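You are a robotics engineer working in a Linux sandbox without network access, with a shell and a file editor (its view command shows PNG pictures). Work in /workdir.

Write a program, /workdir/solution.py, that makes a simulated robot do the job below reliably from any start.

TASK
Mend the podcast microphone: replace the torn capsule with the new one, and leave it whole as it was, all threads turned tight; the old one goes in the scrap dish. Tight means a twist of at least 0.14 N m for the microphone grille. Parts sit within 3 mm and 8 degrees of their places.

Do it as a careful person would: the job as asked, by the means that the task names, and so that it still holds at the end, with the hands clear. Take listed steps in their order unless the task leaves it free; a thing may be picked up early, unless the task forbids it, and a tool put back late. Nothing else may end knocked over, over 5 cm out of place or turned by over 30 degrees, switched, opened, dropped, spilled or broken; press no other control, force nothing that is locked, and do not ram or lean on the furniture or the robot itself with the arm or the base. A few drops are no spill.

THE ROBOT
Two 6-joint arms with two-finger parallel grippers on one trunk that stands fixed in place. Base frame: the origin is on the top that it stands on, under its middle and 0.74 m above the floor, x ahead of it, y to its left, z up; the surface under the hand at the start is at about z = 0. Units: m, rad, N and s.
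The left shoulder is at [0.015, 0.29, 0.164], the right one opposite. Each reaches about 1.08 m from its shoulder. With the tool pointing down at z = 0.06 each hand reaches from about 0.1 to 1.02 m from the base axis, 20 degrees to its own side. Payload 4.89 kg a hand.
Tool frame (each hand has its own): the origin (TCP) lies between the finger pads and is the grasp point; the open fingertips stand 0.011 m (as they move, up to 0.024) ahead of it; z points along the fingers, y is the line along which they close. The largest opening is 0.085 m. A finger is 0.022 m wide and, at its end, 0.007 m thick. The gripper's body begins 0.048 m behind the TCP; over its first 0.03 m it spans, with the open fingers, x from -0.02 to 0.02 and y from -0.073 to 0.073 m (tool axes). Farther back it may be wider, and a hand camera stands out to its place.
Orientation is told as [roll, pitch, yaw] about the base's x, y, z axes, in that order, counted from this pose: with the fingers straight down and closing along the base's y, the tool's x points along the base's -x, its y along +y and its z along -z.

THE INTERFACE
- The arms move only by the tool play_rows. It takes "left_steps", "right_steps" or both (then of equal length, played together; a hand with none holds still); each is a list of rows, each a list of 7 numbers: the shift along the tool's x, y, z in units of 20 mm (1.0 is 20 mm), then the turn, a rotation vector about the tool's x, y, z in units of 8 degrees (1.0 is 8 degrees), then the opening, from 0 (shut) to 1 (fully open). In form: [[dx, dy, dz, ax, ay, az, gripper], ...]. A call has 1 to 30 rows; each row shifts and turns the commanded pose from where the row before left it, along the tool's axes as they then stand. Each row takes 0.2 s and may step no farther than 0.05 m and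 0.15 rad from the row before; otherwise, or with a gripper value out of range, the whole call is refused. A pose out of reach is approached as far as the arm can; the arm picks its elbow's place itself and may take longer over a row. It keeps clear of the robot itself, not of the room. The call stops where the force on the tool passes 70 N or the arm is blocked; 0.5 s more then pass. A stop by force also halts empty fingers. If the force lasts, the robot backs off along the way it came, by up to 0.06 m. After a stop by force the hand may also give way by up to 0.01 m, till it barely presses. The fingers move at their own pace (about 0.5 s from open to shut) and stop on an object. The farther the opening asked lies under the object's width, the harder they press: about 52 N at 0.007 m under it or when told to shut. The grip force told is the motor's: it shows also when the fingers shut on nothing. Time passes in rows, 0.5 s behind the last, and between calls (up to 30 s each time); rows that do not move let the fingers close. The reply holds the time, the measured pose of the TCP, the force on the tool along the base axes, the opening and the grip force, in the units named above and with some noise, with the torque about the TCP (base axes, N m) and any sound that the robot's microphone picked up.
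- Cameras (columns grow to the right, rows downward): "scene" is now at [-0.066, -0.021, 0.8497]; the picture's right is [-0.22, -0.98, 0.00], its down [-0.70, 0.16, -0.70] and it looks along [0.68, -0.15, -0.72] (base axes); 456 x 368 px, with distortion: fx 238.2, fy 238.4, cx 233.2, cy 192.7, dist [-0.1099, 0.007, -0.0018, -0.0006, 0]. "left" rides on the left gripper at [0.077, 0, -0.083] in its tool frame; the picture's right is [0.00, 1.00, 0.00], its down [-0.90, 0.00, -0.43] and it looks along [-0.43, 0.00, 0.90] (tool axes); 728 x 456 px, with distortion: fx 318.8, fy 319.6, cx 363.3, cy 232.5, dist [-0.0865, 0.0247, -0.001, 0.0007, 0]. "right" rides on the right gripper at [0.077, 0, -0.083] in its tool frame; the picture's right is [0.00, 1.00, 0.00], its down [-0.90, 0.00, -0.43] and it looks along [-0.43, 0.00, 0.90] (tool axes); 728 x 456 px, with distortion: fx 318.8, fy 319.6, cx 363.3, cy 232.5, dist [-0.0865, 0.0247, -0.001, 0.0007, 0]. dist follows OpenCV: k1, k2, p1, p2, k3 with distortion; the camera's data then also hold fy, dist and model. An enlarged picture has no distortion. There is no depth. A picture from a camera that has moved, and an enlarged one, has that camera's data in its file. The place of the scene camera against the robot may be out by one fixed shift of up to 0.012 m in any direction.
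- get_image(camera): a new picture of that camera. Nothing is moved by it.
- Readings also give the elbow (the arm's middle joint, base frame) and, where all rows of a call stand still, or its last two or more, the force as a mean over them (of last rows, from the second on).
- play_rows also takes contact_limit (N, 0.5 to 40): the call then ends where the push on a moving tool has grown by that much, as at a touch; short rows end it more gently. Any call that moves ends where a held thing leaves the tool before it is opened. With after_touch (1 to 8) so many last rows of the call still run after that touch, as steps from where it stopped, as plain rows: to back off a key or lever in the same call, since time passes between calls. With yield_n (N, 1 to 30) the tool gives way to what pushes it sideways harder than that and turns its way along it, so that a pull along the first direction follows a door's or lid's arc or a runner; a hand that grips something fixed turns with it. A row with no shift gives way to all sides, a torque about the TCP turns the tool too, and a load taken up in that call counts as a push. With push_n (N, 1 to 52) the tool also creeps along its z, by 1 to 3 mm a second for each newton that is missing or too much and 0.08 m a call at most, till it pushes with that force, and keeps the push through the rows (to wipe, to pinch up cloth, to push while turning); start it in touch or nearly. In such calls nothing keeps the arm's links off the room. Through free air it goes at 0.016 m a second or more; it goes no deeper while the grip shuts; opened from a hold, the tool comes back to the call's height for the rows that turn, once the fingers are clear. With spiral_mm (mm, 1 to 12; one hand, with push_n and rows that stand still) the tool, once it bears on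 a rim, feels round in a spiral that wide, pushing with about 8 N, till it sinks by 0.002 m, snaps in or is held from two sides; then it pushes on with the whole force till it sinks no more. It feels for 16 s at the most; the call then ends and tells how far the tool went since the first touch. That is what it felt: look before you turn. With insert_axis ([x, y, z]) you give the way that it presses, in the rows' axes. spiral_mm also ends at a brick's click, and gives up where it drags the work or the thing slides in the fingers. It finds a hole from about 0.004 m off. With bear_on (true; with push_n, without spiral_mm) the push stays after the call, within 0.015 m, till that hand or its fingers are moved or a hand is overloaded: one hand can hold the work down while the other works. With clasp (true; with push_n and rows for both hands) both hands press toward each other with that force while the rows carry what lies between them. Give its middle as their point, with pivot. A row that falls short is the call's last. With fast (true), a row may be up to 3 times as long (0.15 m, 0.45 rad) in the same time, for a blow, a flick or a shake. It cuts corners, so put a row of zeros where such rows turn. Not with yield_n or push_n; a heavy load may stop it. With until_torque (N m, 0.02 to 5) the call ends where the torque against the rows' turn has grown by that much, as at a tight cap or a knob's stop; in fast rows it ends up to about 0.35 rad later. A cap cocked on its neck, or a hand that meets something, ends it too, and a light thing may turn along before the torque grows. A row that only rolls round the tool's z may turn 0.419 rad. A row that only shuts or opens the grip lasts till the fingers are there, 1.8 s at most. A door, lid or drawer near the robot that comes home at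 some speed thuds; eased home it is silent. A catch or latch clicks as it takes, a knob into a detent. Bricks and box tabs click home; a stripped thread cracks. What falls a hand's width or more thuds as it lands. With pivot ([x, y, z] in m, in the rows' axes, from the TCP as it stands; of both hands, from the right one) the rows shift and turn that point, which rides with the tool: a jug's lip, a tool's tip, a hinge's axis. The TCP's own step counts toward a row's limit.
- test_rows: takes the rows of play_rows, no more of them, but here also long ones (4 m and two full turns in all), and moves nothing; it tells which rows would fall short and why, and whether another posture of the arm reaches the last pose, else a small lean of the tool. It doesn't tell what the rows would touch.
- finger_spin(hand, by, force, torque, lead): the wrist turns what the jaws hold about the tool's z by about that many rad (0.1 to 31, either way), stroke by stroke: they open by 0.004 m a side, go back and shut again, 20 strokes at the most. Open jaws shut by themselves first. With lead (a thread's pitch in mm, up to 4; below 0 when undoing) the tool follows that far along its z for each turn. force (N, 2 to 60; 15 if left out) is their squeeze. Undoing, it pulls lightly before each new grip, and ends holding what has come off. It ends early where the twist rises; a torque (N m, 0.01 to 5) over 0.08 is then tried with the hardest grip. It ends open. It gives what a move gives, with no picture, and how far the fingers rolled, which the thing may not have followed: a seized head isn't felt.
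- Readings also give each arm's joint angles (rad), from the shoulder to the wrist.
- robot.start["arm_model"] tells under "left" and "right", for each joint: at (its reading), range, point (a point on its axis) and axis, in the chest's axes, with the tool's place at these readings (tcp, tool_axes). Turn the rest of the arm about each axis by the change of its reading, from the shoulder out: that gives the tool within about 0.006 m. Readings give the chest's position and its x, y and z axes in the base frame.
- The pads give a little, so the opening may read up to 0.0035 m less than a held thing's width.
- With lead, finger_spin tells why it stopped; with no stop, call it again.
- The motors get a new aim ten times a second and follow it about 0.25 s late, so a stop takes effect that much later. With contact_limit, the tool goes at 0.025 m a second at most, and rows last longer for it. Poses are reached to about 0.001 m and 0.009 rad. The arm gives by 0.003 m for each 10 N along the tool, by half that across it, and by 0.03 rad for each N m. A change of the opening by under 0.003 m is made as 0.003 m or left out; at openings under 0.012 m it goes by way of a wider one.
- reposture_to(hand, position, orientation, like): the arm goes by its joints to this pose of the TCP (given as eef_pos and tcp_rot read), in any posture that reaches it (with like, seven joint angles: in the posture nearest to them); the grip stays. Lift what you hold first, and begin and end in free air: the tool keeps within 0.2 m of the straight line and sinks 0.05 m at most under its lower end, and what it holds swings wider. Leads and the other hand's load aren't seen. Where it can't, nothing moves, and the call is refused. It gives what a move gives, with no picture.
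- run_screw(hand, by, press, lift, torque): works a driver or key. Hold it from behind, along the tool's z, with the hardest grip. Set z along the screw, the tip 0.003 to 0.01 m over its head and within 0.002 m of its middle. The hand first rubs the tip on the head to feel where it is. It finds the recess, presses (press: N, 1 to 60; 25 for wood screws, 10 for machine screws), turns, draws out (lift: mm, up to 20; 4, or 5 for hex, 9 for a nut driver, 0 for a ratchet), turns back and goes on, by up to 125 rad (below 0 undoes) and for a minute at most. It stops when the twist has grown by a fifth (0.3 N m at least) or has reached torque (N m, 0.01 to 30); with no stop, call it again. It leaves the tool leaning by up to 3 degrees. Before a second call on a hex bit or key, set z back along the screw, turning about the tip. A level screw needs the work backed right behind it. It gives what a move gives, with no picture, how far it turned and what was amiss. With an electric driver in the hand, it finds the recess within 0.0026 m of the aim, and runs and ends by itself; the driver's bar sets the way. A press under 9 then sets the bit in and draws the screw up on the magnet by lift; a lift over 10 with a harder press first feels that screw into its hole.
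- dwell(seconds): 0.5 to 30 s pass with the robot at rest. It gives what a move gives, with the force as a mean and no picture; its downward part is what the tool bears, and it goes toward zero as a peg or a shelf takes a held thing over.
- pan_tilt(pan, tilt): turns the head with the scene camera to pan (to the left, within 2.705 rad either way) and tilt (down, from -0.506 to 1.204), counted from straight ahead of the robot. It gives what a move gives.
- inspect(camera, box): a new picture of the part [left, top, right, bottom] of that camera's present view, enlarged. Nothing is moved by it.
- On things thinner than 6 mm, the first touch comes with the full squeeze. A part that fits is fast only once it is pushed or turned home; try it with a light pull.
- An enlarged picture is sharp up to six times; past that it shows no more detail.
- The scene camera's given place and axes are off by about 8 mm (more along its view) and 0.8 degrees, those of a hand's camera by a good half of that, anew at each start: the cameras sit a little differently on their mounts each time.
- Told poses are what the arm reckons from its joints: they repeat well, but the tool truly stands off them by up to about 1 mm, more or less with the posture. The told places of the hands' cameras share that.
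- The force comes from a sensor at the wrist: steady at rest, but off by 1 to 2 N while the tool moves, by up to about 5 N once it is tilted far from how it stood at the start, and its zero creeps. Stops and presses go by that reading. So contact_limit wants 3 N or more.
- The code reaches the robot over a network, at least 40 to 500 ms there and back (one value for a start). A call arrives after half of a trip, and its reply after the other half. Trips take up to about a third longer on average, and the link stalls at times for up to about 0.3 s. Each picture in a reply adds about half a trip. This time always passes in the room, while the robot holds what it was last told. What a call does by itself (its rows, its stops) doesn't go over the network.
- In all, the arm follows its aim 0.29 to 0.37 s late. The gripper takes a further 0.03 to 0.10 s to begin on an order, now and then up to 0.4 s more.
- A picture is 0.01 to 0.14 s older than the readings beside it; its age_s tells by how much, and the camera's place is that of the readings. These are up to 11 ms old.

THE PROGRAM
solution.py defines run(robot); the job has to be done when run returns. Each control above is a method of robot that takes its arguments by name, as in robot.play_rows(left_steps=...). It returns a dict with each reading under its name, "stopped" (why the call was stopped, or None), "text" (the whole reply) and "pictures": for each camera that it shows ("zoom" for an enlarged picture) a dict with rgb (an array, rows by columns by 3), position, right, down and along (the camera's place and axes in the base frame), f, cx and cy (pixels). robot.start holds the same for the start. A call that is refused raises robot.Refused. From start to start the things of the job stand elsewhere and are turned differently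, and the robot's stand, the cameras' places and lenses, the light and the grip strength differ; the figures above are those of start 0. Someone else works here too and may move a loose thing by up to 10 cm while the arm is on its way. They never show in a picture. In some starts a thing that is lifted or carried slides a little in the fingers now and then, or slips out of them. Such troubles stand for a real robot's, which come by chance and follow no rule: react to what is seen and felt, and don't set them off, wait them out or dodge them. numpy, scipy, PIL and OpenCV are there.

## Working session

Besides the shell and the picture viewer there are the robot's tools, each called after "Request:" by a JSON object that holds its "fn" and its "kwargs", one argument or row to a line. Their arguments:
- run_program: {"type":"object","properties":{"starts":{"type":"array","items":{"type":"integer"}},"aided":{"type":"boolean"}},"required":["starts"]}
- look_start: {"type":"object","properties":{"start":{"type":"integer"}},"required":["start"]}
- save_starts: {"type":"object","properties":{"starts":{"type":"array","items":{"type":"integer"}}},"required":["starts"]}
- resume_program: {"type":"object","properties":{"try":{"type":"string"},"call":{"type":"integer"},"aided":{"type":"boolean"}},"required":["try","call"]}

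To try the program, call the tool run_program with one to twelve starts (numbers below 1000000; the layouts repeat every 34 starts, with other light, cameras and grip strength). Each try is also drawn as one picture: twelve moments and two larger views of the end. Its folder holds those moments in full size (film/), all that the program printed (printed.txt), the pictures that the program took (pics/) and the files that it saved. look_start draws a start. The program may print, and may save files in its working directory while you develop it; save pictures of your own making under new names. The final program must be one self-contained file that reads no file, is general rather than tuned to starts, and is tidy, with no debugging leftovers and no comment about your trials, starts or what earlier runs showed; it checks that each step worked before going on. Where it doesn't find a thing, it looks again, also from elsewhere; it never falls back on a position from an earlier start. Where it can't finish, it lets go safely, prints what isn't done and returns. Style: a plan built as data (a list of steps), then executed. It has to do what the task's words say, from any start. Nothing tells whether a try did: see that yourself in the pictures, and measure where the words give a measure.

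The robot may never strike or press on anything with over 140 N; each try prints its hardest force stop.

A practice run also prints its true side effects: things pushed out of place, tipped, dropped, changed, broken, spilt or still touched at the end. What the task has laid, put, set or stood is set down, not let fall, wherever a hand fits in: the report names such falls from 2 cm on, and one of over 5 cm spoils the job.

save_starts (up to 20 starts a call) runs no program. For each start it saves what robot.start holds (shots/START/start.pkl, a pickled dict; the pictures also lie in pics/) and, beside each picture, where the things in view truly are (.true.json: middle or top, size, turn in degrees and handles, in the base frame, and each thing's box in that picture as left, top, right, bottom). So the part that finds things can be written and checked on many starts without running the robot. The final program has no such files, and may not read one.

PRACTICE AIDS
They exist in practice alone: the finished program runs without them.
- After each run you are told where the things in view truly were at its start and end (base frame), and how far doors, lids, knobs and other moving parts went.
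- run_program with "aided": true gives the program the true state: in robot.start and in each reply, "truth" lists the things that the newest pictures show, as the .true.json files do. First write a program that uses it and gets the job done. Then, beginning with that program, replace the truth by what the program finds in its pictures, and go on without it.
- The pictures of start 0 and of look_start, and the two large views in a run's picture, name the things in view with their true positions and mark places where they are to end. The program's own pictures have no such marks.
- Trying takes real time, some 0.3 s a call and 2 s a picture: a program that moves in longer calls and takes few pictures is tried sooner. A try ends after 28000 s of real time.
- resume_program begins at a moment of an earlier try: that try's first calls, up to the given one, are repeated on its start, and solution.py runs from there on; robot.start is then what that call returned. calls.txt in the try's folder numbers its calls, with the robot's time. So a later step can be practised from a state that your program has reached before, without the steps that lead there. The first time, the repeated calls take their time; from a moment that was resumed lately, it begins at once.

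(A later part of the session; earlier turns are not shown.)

View /tmp/s.png

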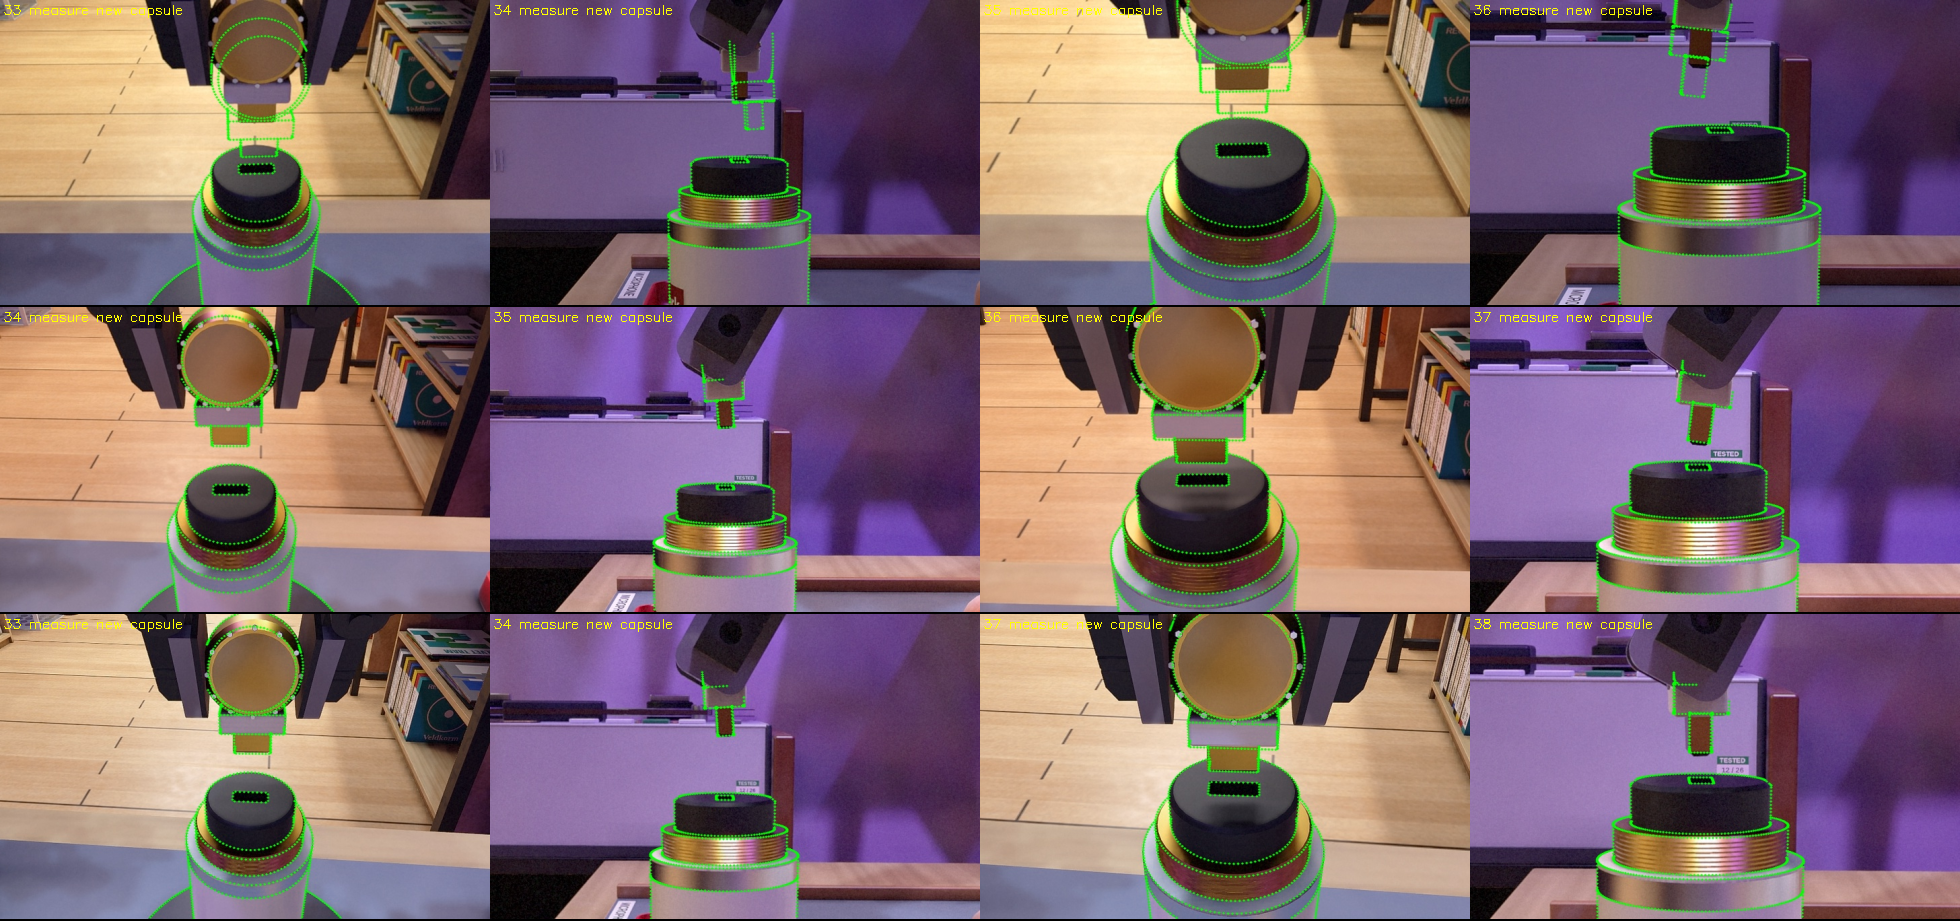

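```bash
cd /workdir && F='s/(right hand): //; s/the force on the tool changed by as much as.*/TOUCH/'; sed -n '/== plug_in/,$p' /tmp/log_022_start12.txt | grep -v '^  >' | sed "$F" | cut -c1-200 | sed -n '12,58p'; echo; for r in 4 23; do sed -n '/== pick_up foam/,$p' /tmp/log_022_start$r.txt | sed "$F" | grep -v 'confirm.*\(mic\|dish\)' | cut -c1-220 | head -$([ $r = 4 ] && echo 42 || echo 14); done
```

```text
   . #192 t324.3 r n3 [0.5868, 0.0355, 0.1734] [0.014, -0.489, 0.089] F [0.7, 1.9, 1.3] Tz -0.2 w 0.0288 g 49.9  row 3 TOUCH
!! Setback in the step "plug in the new capsule": the new capsule does not go on.
   . #193 t326.5 r n7 [0.5867, 0.0356, 0.1932] [0.014, -0.489, 0.09] F [0.3, 2.3, -1.2] Tz -0.2 w 0.0288 g 49.8  
   . #194 t328.2 r n4 [0.5865, 0.0353, 0.2595] [0.014, -0.489, 0.09] F [0.3, 2.0, -1.0] Tz -0.16 w 0.0283 g 49.7  
== plug_in new capsule t328.2
   . #195 t329.9 r n4 [0.5905, 0.0359, 0.1993] [0.017, -0.492, -0.007] F [-0.3, 2.6, 0.1] Tz -0.19 w 0.0283 g 50.2  
   . #196 t331.1 r n2 [0.5916, 0.037, 0.199] [0.017, -0.492, -0.007] F [-0.2, 2.3, -0.6] Tz -0.18 w 0.0283 g 49.6  
   . #199 t333.7 r n2 [0.5869, 0.0364, 0.1947] [0.017, -0.492, 0.101] F [0.1, 2.2, -0.5] Tz -0.16 w 0.0283 g 50.0  
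   . #200 t334.9 r n2 [0.5866, 0.0353, 0.1946] [0.017, -0.492, 0.101] F [0.4, 2.6, -0.2] Tz -0.19 w 0.0283 g 50.2  
   . #203 t338.1 r n3 [0.5839, 0.0342, 0.1884] [0.012, -0.677, 0.117] F [0.6, 3.0, -0.5] Tz -0.27 w 0.0283 g 49.6  
   . #204 t339.4 r n2 [0.5842, 0.0353, 0.188] [0.012, -0.675, 0.117] F [0.1, 2.9, -0.6] Tz -0.28 w 0.0283 g 50.3  
   . #207 t343.1 r n3 [0.5793, 0.0352, 0.1824] [-0.014, -0.855, 0.155] F [0.4, 3.9, -0.4] Tz -0.43 w 0.0283 g 50.0  
   . #208 t344.3 r n2 [0.58, 0.035, 0.1835] [-0.014, -0.855, 0.155] F [-0.1, 3.5, -0.5] Tz -0.39 w 0.0283 g 49.5  
   . #211 t347.8 r n2 [0.5799, 0.0351, 0.1834] [-0.038, -0.848, 0.183] F [-0.6, 3.4, -0.1] Tz -0.38 w 0.0283 g 49.4  
   . #212 t349.0 r n2 [0.579, 0.0352, 0.1831] [-0.033, -0.84, 0.178] F [0.9, 3.4, -0.3] Tz -0.37 w 0.0283 g 49.5  
   . #215 t352.6 r n2 [0.5793, 0.0354, 0.1853] [-0.024, -0.805, 0.182] F [0.1, 3.7, -0.6] Tz -0.41 w 0.0283 g 49.6  
   . #216 t353.9 r n2 [0.5816, 0.0359, 0.184] [-0.036, -0.806, 0.196] F [-0.6, 3.2, -0.1] Tz -0.36 w 0.0283 g 49.9  
   . #219 t357.4 r n2 [0.5816, 0.0359, 0.1841] [-0.036, -0.806, 0.194] F [-0.34, 3.16, -0.04] Tz -0.34 w 0.0283 g 49.9  
   . #220 t359.1 r n4 [0.5811, 0.0359, 0.1726] [-0.035, -0.808, 0.194] F [1.0, 3.6, 0.9] Tz -0.36 w 0.0283 g 49.9  row 4 TOUCH
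   . #221 t360.6 r n3 [0.5809, 0.0358, 0.1726] [-0.035, -0.813, 0.194] F [0.05, 2.88, 5.72] Tz -0.34 w 0.0283 g 49.5  
   . #222 t362.0 r n3 [0.5807, 0.0358, 0.1725] [-0.033, -0.819, 0.192] F [0.01, 2.64, 11.66] Tz -0.4 w 0.0283 g 49.4  
   . #223 t363.5 r n3 [0.5804, 0.0356, 0.1723] [-0.031, -0.824, 0.19] F [-0.31, 2.04, 17.15] Tz -0.35 w 0.0283 g 49.7  
   . #224 t364.9 r n3 [0.58, 0.0357, 0.1722] [-0.03, -0.827, 0.188] F [-1.6, 1.35, 22.36] Tz -0.36 w 0.0283 g 50.0  
   . #225 t366.4 r n3 [0.5789, 0.0377, 0.1703] [-0.019, -0.829, 0.187] F [-5.44, 6.38, 25.57] Tz -0.28 w 0.0281 g 49.9  
   . #226 t367.8 r n3 [0.5779, 0.0375, 0.1693] [-0.021, -0.831, 0.187] F [-7.35, 6.4, 29.25] Tz -0.28 w 0.0281 g 49.7  
   . #227 t369.3 r n3 [0.5777, 0.0377, 0.169] [-0.023, -0.836, 0.187] F [-8.97, 4.21, 33.95] Tz -0.29 w 0.0281 g 49.8  
   . #228 t370.7 r n3 [0.5768, 0.0375, 0.1676] [-0.023, -0.838, 0.187] F [-11.85, 3.0, 38.31] Tz -0.37 w 0.0281 g 50.0  
   . #229 t372.2 r n3 [0.5773, 0.0373, 0.162] [-0.038, -0.832, 0.194] F [-10.89, 2.14, 33.86] Tz -0.34 w 0.0281 g 49.5  
   . #230 t373.7 r n3 [0.5773, 0.0373, 0.1619] [-0.045, -0.834, 0.199] F [-11.52, 4.2, 38.82] Tz -0.48 w 0.0281 g 49.7  
   . #231 t375.1 r n3 [0.5772, 0.0375, 0.1617] [-0.052, -0.84, 0.203] F [-12.47, 2.52, 44.81] Tz -0.45 w 0.0281 g 49.9  
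   . #232 t376.6 r n3 [0.5772, 0.0375, 0.1616] [-0.058, -0.843, 0.204] F [-11.23, 4.87, 50.71] Tz -0.49 w 0.0281 g 49.7  
   . #233 t377.6 r n1 [0.5802, 0.0359, 0.1621] [-0.035, -0.806, 0.196] F [-0.6, 4.1, 1.1] Tz -0.37 w 0.0281 g 50.1  
   . #234 t379.1 r n3 [0.5806, 0.036, 0.1631] [-0.036, -0.806, 0.194] F [-0.11, 3.36, -0.23] Tz -0.36 w 0.0281 g 50.3  
   . #235 t380.5 r n3 [0.5807, 0.0358, 0.164] [-0.036, -0.806, 0.194] F [0.26, 3.33, -0.45] Tz -0.37 w 0.0281 g 50.4  
   . #236 t381.9 r n3 [0.5807, 0.036, 0.166] [-0.036, -0.806, 0.194] F [0.46, 3.18, -0.71] Tz -0.36 w 0.0281 g 49.7  
   . #237 t383.4 r n3 [0.5808, 0.0356, 0.1668] [-0.036, -0.806, 0.194] F [0.32, 3.26, -0.6] Tz -0.37 w 0.0281 g 49.8  
!! Setback in the step "plug in the new capsule": the new capsule has not snapped in.
   . #238 t385.6 r n7 [0.5809, 0.0359, 0.187] [-0.036, -0.806, 0.194] F [0.5, 3.2, -1.0] Tz -0.38 w 0.0281 g 49.2  
   . #239 t387.3 r n4 [0.5811, 0.0357, 0.2592] [-0.036, -0.806, 0.194] F [0.3, 3.6, -0.9] Tz -0.4 w 0.0281 g 49.7  
== plug_in new capsule t387.3
   . #240 t388.7 r n3 [0.5916, 0.0372, 0.2017] [-0.084, -0.894, 0.068] F [-0.5, 4.3, -0.6] Tz -0.48 w 0.0281 g 50.0  
   . #241 t389.9 r n2 [0.5916, 0.0371, 0.2022] [-0.084, -0.893, 0.059] F [-0.4, 4.3, -1.1] Tz -0.49 w 0.0281 g 49.6  
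   . #244 t392.4 r n2 [0.5784, 0.0366, 0.1964] [-0.084, -0.894, 0.159] F [0.5, 3.6, -0.1] Tz -0.41 w 0.0281 g 49.4  
   . #245 t393.7 r n2 [0.5793, 0.0363, 0.1963] [-0.084, -0.894, 0.168] F [-0.2, 4.0, -0.9] Tz -0.46 w 0.0281 g 50.0  
   . #248 t396.8 r n2 [0.5847, 0.0354, 0.1884] [-0.121, -1.016, 0.206] F [-0.3, 4.5, -0.9] Tz -0.56 w 0.0281 g 49.8  
   . #251 t400.4 r n3 [0.5891, 0.0349, 0.186] [-0.152, -1.176, 0.248] F [-0.8, 5.0, -0.6] Tz -0.7 w 0.0281 g 50.0  
   . #252 t401.7 r n2 [0.5891, 0.0349, 0.186] [-0.15, -1.177, 0.257] F [-0.8, 4.7, -0.2] Tz -0.66 w 0.0281 g 49.8  

== pick_up foam t491.3
   . #321 t494.9 r n8 [0.4451, -0.1215, 0.2355] [-0.003, -0.002, -0.005] F [-0.2, 0.5, 0.0] Tz 0.02 w 0.076 g 0.1  
   . #322 t496.1 r n2 [0.4451, -0.1216, 0.2365] [-0.005, -0.001, 0.003] F [0.0, 0.3, -0.2] Tz 0.01 w 0.076 g 0.1  
  > confirm ov[69] foam ag [0.83] err [-0.3 -0.5 -0.0] yaw -89.7/-88 tilt 0.2/0
   . #324 t498.3 r n6 [0.4446, -0.1212, 0.1012] [-0.005, -0.001, 0.003] F [-0.1, 0.0, 0.5] Tz 0.02 w 0.076 g 0.1  
  > confirm ov[71] foam ag [0.92] err [-0.1 -0.4 -0.0] yaw -89.8/-88 tilt 0.2/0
   . #326 t502.0 r n13 [0.4449, -0.1216, 0.0411] [-0.005, -0.001, 0.003] F [0.7, -0.1, 0.5] Tz 0.03 w 0.076 g 0.1  
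   . #327 t503.1 r n1 [0.4449, -0.1216, 0.0412] [0.003, -0.002, 0.003] F [-0.05, 0.36, 1.34] Tz 0.03 w 0.0565 g 1.3  
   . #328 t504.2 r n2 [0.4449, -0.1215, 0.0613] [0.003, -0.002, 0.003] F [-0.4, 0.1, -1.0] Tz -0.02 w 0.0565 g 1.0  
== slide_on foam t504.2
   . #329 t506.4 r n7 [0.4446, -0.1217, 0.2427] [0.005, -0.004, 0.003] F [0.0, 0.5, -0.4] Tz 0.0 w 0.0565 g 1.3  
   . #330 t508.7 r n8 [0.5901, -0.0137, 0.2433] [0.003, -0.002, 0.003] F [-0.1, 0.5, 0.4] Tz 0.01 w 0.0565 g 1.2  
   . #331 t509.8 r n2 [0.5916, -0.0141, 0.2426] [0.003, -0.002, 0.003] F [0.1, 0.2, 0.0] Tz 0.02 w 0.0565 g 1.0  
   . #333 t511.7 r n2 [0.5918, -0.0149, 0.2375] [0.003, -0.002, 0.003] F [-0.4, -0.2, 1.0] Tz 0.02 w 0.0565 g 0.2  
!! Setback in the step "put on the foam": the foam has left the fingers.
   . #334 t512.9 r n1 [0.5917, -0.0149, 0.2374] [0.003, -0.002, 0.003] F [-0.19, -0.03, 0.99] Tz 0.01 w 0.0515 g 0.7  
   . #335 t515.0 r n7 [0.5913, -0.0148, 0.2575] [0.003, -0.002, 0.003] F [-0.3, -0.3, -0.3] Tz 0.0 w 0.0515 g 1.6  
   . #336 t515.9 r n1 [0.5916, -0.015, 0.2604] [0.003, -0.002, 0.003] F [-0.4, -0.4, -0.2] Tz 0.0 w 0.0515 g 1.5  
== slide_on foam t515.9
   . #337 t518.0 r n7 [0.4469, -0.1197, 0.2431] [0.005, -0.004, 0.003] F [-0.1, 0.5, 0.3] Tz 0.01 w 0.0515 g 1.0  
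   . #338 t519.2 r n2 [0.4463, -0.1193, 0.2418] [0.005, 0.007, -0.005] F [0.6, 1.0, 0.2] Tz 0.01 w 0.0515 g 1.9  
   . #340 t521.4 r n7 [0.445, -0.119, 0.0706] [0.003, 0.007, -0.005] F [0.0, 0.6, 0.8] Tz 0.03 w 0.0515 g 0.7  
   . #341 t522.6 r n2 [0.4468, -0.1196, 0.071] [0.003, -0.002, 0.004] F [-0.6, 0.8, 0.8] Tz 0.01 w 0.0515 g 1.5  
   . #342 t524.8 r n7 [0.4466, -0.1197, 0.0416] [0.003, -0.002, 0.004] F [-0.3, 0.4, 0.9] Tz 0.01 w 0.0515 g 0.8  row 7 TOUCH
   . #343 t526.0 r n1 [0.4465, -0.1197, 0.0416] [0.003, -0.002, 0.004] F [-0.14, 0.24, 0.43] Tz 0.01 w 0.0765 g 0.0  
   . #344 t527.3 r n3 [0.4464, -0.1197, 0.1121] [0.005, -0.002, 0.004] F [-0.7, 0.3, 0.4] Tz -0.01 w 0.0765 g 0.1  
  > confirm ov[73] foam ag [0.91] err [-0.4 -0.0 -0.0] yaw -89.8/-88 tilt 0.2/0
== pick_up foam t527.3
   . #346 t529.5 r n6 [0.4469, -0.1197, 0.2359] [0.003, -0.002, 0.004] F [0.1, 0.0, 0.3] Tz 0.0 w 0.0765 g 0.0  
  > confirm ov[74] foam ag [0.82] err [-0.8 -0.4 -0.0] yaw -89.8/-88 tilt 0.2/0
   . #348 t531.7 r n6 [0.4462, -0.1201, 0.101] [0.001, 0.002, -0.005] F [0.3, 0.2, 0.6] Tz 0.03 w 0.0765 g 0.1  
  > confirm ov[76] foam ag [0.92] err [-0.5  0.1 -0.0] yaw -89.9/-88 tilt 0.2/0
   . #350 t535.3 r n13 [0.4458, -0.1197, 0.0419] [0.003, 0.002, -0.005] F [-0.1, 0.3, 0.7] Tz 0.02 w 0.0765 g 0.0  
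   . #351 t536.4 r n1 [0.4458, -0.1197, 0.042] [0.003, 0.002, -0.005] F [-0.34, 0.41, 0.73] Tz 0.02 w 0.0573 g 0.8  
   . #352 t537.6 r n2 [0.4463, -0.1199, 0.0617] [0.003, 0.002, -0.005] F [-0.4, 0.3, 0.3] Tz 0.0 w 0.0573 g 1.1  
== slide_on foam t537.6
   . #353 t539.7 r n7 [0.4462, -0.1202, 0.244] [0.003, 0.0, -0.005] F [-0.2, 0.4, 0.4] Tz 0.0 w 0.0568 g 1.4  
   . #354 t541.8 r n7 [0.5917, -0.015, 0.2433] [0.007, 0.005, -0.005] F [-0.3, -0.2, 0.6] Tz 0.01 w 0.0568 g 1.3  
   . #355 t543.0 r n2 [0.5917, -0.0141, 0.2432] [0.007, 0.005, 0.003] F [-0.2, -0.1, 0.4] Tz 0.02 w 0.0573 g 1.2  
   . #357 t544.8 r n2 [0.5913, -0.0141, 0.2382] [0.007, 0.005, 0.003] F [0.0, -0.2, 0.7] Tz 0.01 w 0.0568 g 1.5  
  > measure ov[78, 79] microphone ag [0.87, 0.32] err [-0.4 -0.4  0.0] yaw 1.4/2 tilt 0.0/0 | foam ag [0.52, 0.86] err [-0.2  0.6 -0.1] yaw -89.5/-87 tilt 1.8/0 mount [-0.4  6.1  2.1]
   . #360 t547.3 r n2 [0.5901, -0.0151, 0.2277] [0.038, 0.01, 0.005] F [-0.1, -0.6, 0.3] Tz 0.02 w 0.0568 g 1.1  
== pick_up foam t524.4
   . #305 t528.5 r n7 [0.4467, -0.171, 0.2355] [-0.002, 0.0, 0.002] F [0.7, 0.2, 1.3] Tz -0.02 w 0.0761 g 0.0  
   . #306 t529.8 r n2 [0.447, -0.1708, 0.2367] [-0.002, 0.0, 0.004] F [0.2, 0.4, 0.9] Tz -0.03 w 0.0761 g 0.2  
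  > confirm ov[62] foam ag [0.83] err [ 0.4 -0.2 -0.0] yaw -90.2/-89 tilt 0.3/0
   . #308 t532.5 r n6 [0.4462, -0.1707, 0.1018] [-0.002, 0.0, 0.004] F [0.6, 0.0, 1.4] Tz -0.01 w 0.0761 g 0.1  
   . #309 t533.8 r n2 [0.4474, -0.1716, 0.1007] [0.007, 0.0, -0.007] F [0.4, 0.3, 1.3] Tz -0.02 w 0.0761 g 0.0  
  > confirm ov[64] foam ag [0.93] err [ 0.6 -0.0 -0.0] yaw -90.5/-89 tilt 0.3/0
   . #311 t537.9 r n13 [0.4472, -0.1716, 0.0413] [0.007, 0.0, -0.005] F [0.5, 0.4, 1.2] Tz -0.02 w 0.0761 g 0.0  
   . #312 t539.2 r n1 [0.4472, -0.1716, 0.0414] [0.007, 0.0, -0.007] F [0.26, 0.1, 1.8] Tz -0.02 w 0.0564 g 0.1  
!! Setback in the step "put on the foam": the fingers have missed the foam.
   . #313 t540.5 r n1 [0.4472, -0.1716, 0.0413] [0.007, 0.0, -0.007] F [0.46, 0.22, 1.07] Tz -0.02 w 0.0703 g 0.0  
   . #314 t543.6 r n11 [0.4464, -0.1718, 0.2599] [0.007, 0.0, -0.007] F [0.3, 0.5, 0.6] Tz -0.03 w 0.0703 g 0.2  
== seek foam t543.6
   . #315 t546.3 l n9 [0.6405, 0.3332, 0.3638] [0.004, 0.007, -1.574] F [-0.1, 0.0, 0.1] Tz 0.0 w 0.0847 g 0.0  
```

```bash
cd /workdir; ls; wc -l src/*; cat src/00_head.py src/10_vision.py
```

```text
dev
pics
runs
shots
solution.py
src
start0
   73 src/00_head.py
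  248 src/10_vision.py
  103 src/20_things.py
  198 src/30_arm.py
  228 src/40_bench.py
  345 src/45_skills.py
   44 src/50_plan.py
 1239 total
"""Mend the podcast microphone: strip it, swap its capsule and build it up again.

The right hand does the work. The left hand watches from the side and holds the
microphone down when something has to be pulled off it. Things are found by
matching their outlines to the edges in the pictures of the hand cameras.
Lengths are in m, except in the drawings of shapes, which are in mm.
"""
import itertools
from collections import namedtuple
from contextlib import suppress

import cv2
import numpy as np
from scipy.spatial import ConvexHull
from scipy.spatial.transform import Rotation

MM, DEG = 1e-3, np.pi / 180
AHEAD, LEFT, UP = np.eye(3)
FLAT = AHEAD + LEFT
STRAIGHT = [0 * UP]
WORKPLACE = 0.55, 0.0                            # the search begins here, well within both arms' reach

SKIN = 0.3 * MM                                  # depth from which a solid hides what lies in it
SIGHT_STEPS = np.r_[np.geomspace(0.006, 0.5, 30), np.linspace(0.52, 0.92, 18)]   # along a line of sight
FAINT_EDGE = 0.015                               # slope of the log brightness that counts as half an edge
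PIXEL_DOUBT = 3.0                                # spread of one edge point's position
NEAR, FAR = (10, 6, 4, 2.5, 2.5), (24, 16, 10, 6, 4, 2.5, 2.5)   # reach of the edge search, round by round


class Setback(Exception):
    """A step went wrong; it may be tried again."""


def spin(vector):
    return Rotation.from_rotvec(vector).as_matrix()


def pointing(yaw=0.0, lean=0.0):
    """Tool axes with the fingers down, turned by yaw and leant so that they point toward that side."""
    return spin(yaw * UP) @ spin(-lean * LEFT) @ np.diag([-1.0, 1.0, -1.0])


def heading(axes):
    """The yaw of a frame whose y axis is about level."""
    return np.arctan2(-axes[0, 1], axes[1, 1])


def wrapped(angle):
    return (angle + np.pi) % (2 * np.pi) - np.pi


def upright(axes):
    """These axes, with z turned straight up by the shortest way."""
    return Rotation.align_vectors(UP, axes[:, 2])[0].as_matrix() @ axes


def turns_about(axis, degrees):
    return [angle * DEG * axis for angle in degrees]


def apart(a, b):
    """Distance in the level."""
    return np.linalg.norm((a - b)[..., :2], axis=-1)


def grid(spans, step):
    """Middles of the cells, at most a step wide, that fill a box of these half widths."""
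    spans = np.asarray(spans, float)
    counts = np.maximum(np.ceil(2 * spans / step), 1).astype(int)
    cells = np.indices(counts).reshape(3, -1).T
    return ((cells + 0.5) / counts * 2 - 1) * spans, spans / counts


# ---------------------------------------------------------------- shapes

class Lathe:
    """A solid of revolution. The profile lists (radius, height, whether a line shows there) from the foot up."""

    def __init__(self, *profile):
        rows = np.array(profile, float)
        self.r, self.z, self.crease = rows[:, 0] * MM, rows[:, 1] * MM, rows[:, 2] > 0

    def holds(self, points):
        height = points[..., 2]
        within = (height > self.z[0] + SKIN) & (height < self.z[-1] - SKIN)
        return within & (apart(points, 0) < np.interp(height, self.z, self.r) - SKIN)

    def edges(self, eye, spacing):
        """Points and directions of the creases, and of the outline as seen from the eye."""
        r, z = np.r_[0, self.r, 0], np.r_[self.z[0], self.z, self.z[-1]]
        out, up = np.diff(z), -np.diff(r)
        points, directions = [], []
        for i in range(1, len(r) - 1):
            angle = np.linspace(0, 2 * np.pi, int(2 * np.pi * r[i] / spacing) + 8, endpoint=False)
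            radial = np.c_[np.cos(angle), np.sin(angle), 0 * angle]
            below, above = (out[k] * (radial @ eye - r[i]) + up[k] * (eye[2] - z[i]) > 0 for k in (i - 1, i))
            seen = below | above if self.crease[i - 1] else below != above
            points.append(r[i] * radial[seen] + z[i] * UP)
            directions.append(np.cross(UP, radial[seen]))
            cosine = (r[i] - up[i] * (eye[2] - z[i]) / max(out[i], 1e-9)) / np.hypot(*eye[:2])
            if out[i] > 0 and abs(cosine) < 1:
                for angle in np.arctan2(eye[1], eye[0]) + np.array([1, -1]) * np.arccos(cosine):
                    radial = np.array([np.cos(angle), np.sin(angle), 0])
                    line = segment(r[i] * radial + z[i] * UP, r[i + 1] * radial + z[i + 1] * UP, spacing)
                    points.append(line[0])
                    directions.append(line[1])
        return np.vstack(points), np.vstack(directions)


class Block:
    """A box between two corners; a flat one is just a drawn rectangle."""

    def __init__(self, low, high):
        self.low, self.high = np.array(low) * MM, np.array(high) * MM

    def holds(self, points):
        return ((points > self.low + SKIN) & (points < self.high - SKIN)).all(-1)

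    def edges(self, eye, spacing):
        corners = np.unique(list(itertools.product(*zip(self.low, self.high))), axis=0)
        lines = [segment(a, b, spacing) for a, b in itertools.combinations(corners, 2) if (a != b).sum() == 1]
        return np.vstack([line[0] for line in lines]), np.vstack([line[1] for line in lines])


class Raised:
    """A solid that stands at some height in its body, and may be turned there."""

    def __init__(self, solid, height, axes=np.eye(3)):
        self.solid, self.shift, self.axes = solid, height * UP, axes

    def holds(self, points):
        return self.solid.holds((points - self.shift) @ self.axes)

    def edges(self, eye, spacing):
        points, directions = self.solid.edges((eye - self.shift) @ self.axes, spacing)
        return points @ self.axes.T + self.shift, directions @ self.axes.T


def segment(a, b, spacing):
    length = np.linalg.norm(b - a)
    count = int(length / spacing + 0.5)
    share = (np.arange(count)[:, None] + 0.5) / max(count, 1)
    return a + share * (b - a), np.tile((b - a) / length, (count, 1))


class Body:
    """Solids with a common pose. One without solids stands for the error in a camera's told pose."""

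    def __init__(self, solids=(), position=(0, 0, 0), axes=np.eye(3), radius=0.0, height=0.0):
        self.solids, self.position, self.axes = list(solids), np.array(position, float), axes
        self.radius, self.height = radius, height

    @property
    def middle(self):
        return self.position + self.height / 2 * self.axes[:, 2]

    @property
    def tilt(self):
        return np.arccos(min(self.axes[2, 2], 1.0))

    def place(self, middle, axes):
        self.position, self.axes = middle - self.height / 2 * axes[:, 2], axes

    def nudged(self, step):
        return self.position + step[:3], spin(step[3:]) @ self.axes

    def holds(self, points):
        local = (points - self.position) @ self.axes
        return np.any([solid.holds(local) for solid in self.solids], axis=0)


# ---------------------------------------------------------------- seeing

class View:
    """An undistorted picture in which the outlines of bodies are sought."""

    def __init__(self, picture, mount, screens=()):
        self.rgb, self.mount, self.screens = picture['rgb'], mount, list(screens)
        self.origin = np.array(picture['position'])
        self.axes = np.array([picture['right'], picture['down'], picture['along']])
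        self.f, self.middle = picture['f'], np.array([picture['cx'], picture['cy']])
        self.size = np.array(self.rgb.shape[1::-1])
        self.tones = np.log(cv2.GaussianBlur(self.rgb.astype(np.float32), (0, 0), 0.9) + 15)
        self.grains = {}

    @property
    def eye(self):
        return self.origin - self.mount.position @ self.mount.axes @ self.axes

    def project(self, points, mount=None):
        shift, turn = mount or (self.mount.position, self.mount.axes)
        q = (points - self.origin) @ (turn @ self.axes).T + shift
        return self.f * q[..., :2] / np.maximum(q[..., 2:], 1e-3) + self.middle

    def shows(self, pixels, margin=2):
        return ((pixels > margin) & (pixels < self.size - 1 - margin)).all(-1)

    def pixel(self, point):
        """The length that one pixel covers at this point."""
        return np.linalg.norm(point - self.eye) / self.f

    def hidden(self, points, screens):
        rays = points[:, None] + (self.eye - points)[:, None] * SIGHT_STEPS[:, None]
        return np.any([each.holds(rays).any(1) for each in screens], axis=0)

    def faces(self, body):
        """Whether most of the body is in the picture and nothing else is in the way."""
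        points = body.middle + grid((body.radius, body.radius, body.height / 2), body.radius / 2)[0] @ body.axes.T
        return np.mean(self.shows(self.project(points)) & ~self.hidden(points, set(self.screens) - {body})) > 0.7

    def outline(self, body, spacing=4):
        """The body's unhidden edge points in its own frame, with the edges' normals in the picture."""
        eye = (self.eye - body.position) @ body.axes
        parts = [solid.edges(eye, spacing * self.pixel(body.middle)) for solid in body.solids]
        local, along = (np.vstack(each) for each in zip(*parts))
        points = local @ body.axes.T + body.position
        hidden = self.hidden(points, {body, *self.screens})
        tangent = self.project(points + 1e-4 * along @ body.axes.T) - self.project(points)
        normals = tangent[:, ::-1] * [1, -1] / (np.linalg.norm(tangent, axis=1, keepdims=True) + 1e-12)
        return local[~hidden], normals[~hidden]

    def grain(self, blur):
        """Per pixel the doubled angle of the edge there, as a vector that is long only at clear edges."""
        if blur not in self.grains:
            gx, gy = (cv2.Sobel(self.tones, cv2.CV_32F, *order, scale=1 / 8) for order in ((1, 0), (0, 1)))
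            xx, yy, xy = (cv2.GaussianBlur(m.sum(2), (0, 0), blur) for m in (gx * gx, gy * gy, gx * gy))
            self.grains[blur] = np.dstack([xx - yy, 2 * xy]) / (xx + yy + FAINT_EDGE ** 2)[..., None]
        return self.grains[blur]

    def agreement(self, body, shifts=np.zeros((1, 3)), blur=1, spacing=4):
        """How well the picture's edges follow the body's (1 at best), for each shift of the body."""
        local, normals = self.outline(body, spacing)
        pixels = self.project(local @ body.axes.T + body.position + shifts[:, None])
        shown = self.shows(pixels)
        u, v = np.where(shown[..., None], pixels + 0.5, 0).astype(int).transpose(2, 0, 1)
        doubled = np.c_[normals[:, 0] ** 2 - normals[:, 1] ** 2, 2 * normals[:, 0] * normals[:, 1]]
        votes = (self.grain(blur)[v, u] * doubled).sum(-1) * shown
        return votes.sum(1) / (np.maximum(shown.sum(1), 0.4 * len(local)) + 40 / spacing)

    def search(self, body, spans, turns=STRAIGHT, allowed=None):
        """Shift the body within the spans, and turn it about its middle by one of the turns, to where it agrees best."""
        middle, axes = body.middle, body.axes
        best = -1.0, body.position, axes
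        tiles, half_tile = grid(spans, 90 * self.pixel(middle))
        for tile, turn in itertools.product(tiles, turns):
            body.place(middle + tile, spin(turn) @ axes)
            shifts = grid(half_tile, 2.5 * self.pixel(body.middle))[0]
            shifts = shifts[allowed(body.middle + shifts)] if allowed else shifts
            if len(shifts) and self.shows(self.project(body.middle), -200):
                scores = self.agreement(body, shifts, blur=2, spacing=6)
                if scores.max() > best[0]:
                    best = scores.max(), body.position + shifts[scores.argmax()], body.axes
        score, body.position, body.axes = best
        return score

    def colours(self, points):
        """Log red, green and blue at these points; not a number where they are out of the picture."""
        pixels = self.project(points)
        shown = self.shows(pixels)[..., None]
        u, v = np.moveaxis(np.where(shown, pixels + 0.5, 0).astype(int), -1, 0)
        return np.moveaxis(np.where(shown, self.tones[v, u], np.nan), -1, 0)

    def nearest_edges(self, pixels, normals, reach):
        """Signed distance along each normal to the clearest edge within reach, and how clear that is."""
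        steps = np.arange(-reach - 1, reach + 1.1, 0.5)
        across = pixels[:, None] + steps[:, None] * normals[:, None]
        tangents = (normals[:, ::-1] * [1, -1])[:, None]
        strips = [(across + k * tangents).astype(np.float32) for k in (-2, -1, 0, 1, 2)]
        tones = np.mean([cv2.remap(self.tones, strip, None, cv2.INTER_LINEAR) for strip in strips], axis=0)
        slope = np.linalg.norm(tones[:, 2:] - tones[:, :-2], axis=2)
        before, at, after, steps = slope[:, :-2], slope[:, 1:-1], slope[:, 2:], steps[2:-2]
        merit = ((at > before) & (at >= after)) * np.sqrt(at) * np.exp(-(steps / reach) ** 2)
        best = np.arange(len(pixels)), merit.argmax(1)
        before, at, after = before[best], at[best], after[best]
        offset = steps[best[1]] + 0.25 * (after - before) / np.maximum(2 * at - before - after, 1e-6)
        return offset, (merit[best] > 0) * at ** 2 / (at ** 2 + FAINT_EDGE ** 2)


def fit(views, bodies, freedom, reaches=NEAR):
    """Move the bodies and mounts named in freedom (spread of shift and turn) till the outlines match."""
    free = list(freedom)
    spread = np.array([freedom[each] for each in free], float)
    loose = spread > 0
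    moved = np.zeros(loose.sum())

    def poses(step):
        steps = np.zeros(spread.shape)
        steps[loose] = step * spread[loose]
        return {each: each.nudged(row) for each, row in zip(free, steps)}

    for reach in reaches:
        marks = []
        for view, body in itertools.product(views, bodies):
            local, normals = view.outline(body)
            pixels = view.project(local @ body.axes.T + body.position)
            shown = view.shows(pixels, reach + 3)
            if shown.any():
                offset, weight = view.nearest_edges(pixels[shown], normals[shown], reach)
                target = (pixels[shown] * normals[shown]).sum(1) + offset
                marks.append((view, body, local[shown], normals[shown], target, weight))
        if not marks:
            return

        def misses(step):
            pose, rows = poses(step), []
            for view, body, local, normals, target, _ in marks:
                position, axes = pose.get(body, (body.position, body.axes))
                pixels = view.project(local @ axes.T + position, pose.get(view.mount))
                rows.append((pixels * normals).sum(1) - target)
            return np.concatenate(rows)

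        step, unit = np.zeros(len(moved)), np.eye(len(moved))
        miss = misses(step)
        slopes = np.array([misses(1e-3 * row) - miss for row in unit]).T / 1e-3
        clear = np.concatenate([mark[-1] for mark in marks])
        for _ in range(8):
            weighted = slopes.T * clear / (1 + ((miss + slopes @ step) / (0.3 * reach)) ** 2) ** 2 / PIXEL_DOUBT ** 2
            step = -np.linalg.solve(weighted @ slopes + unit, weighted @ miss + moved)
        moved += step
        for each, (position, axes) in poses(step).items():
            each.position, each.axes = position, axes
```

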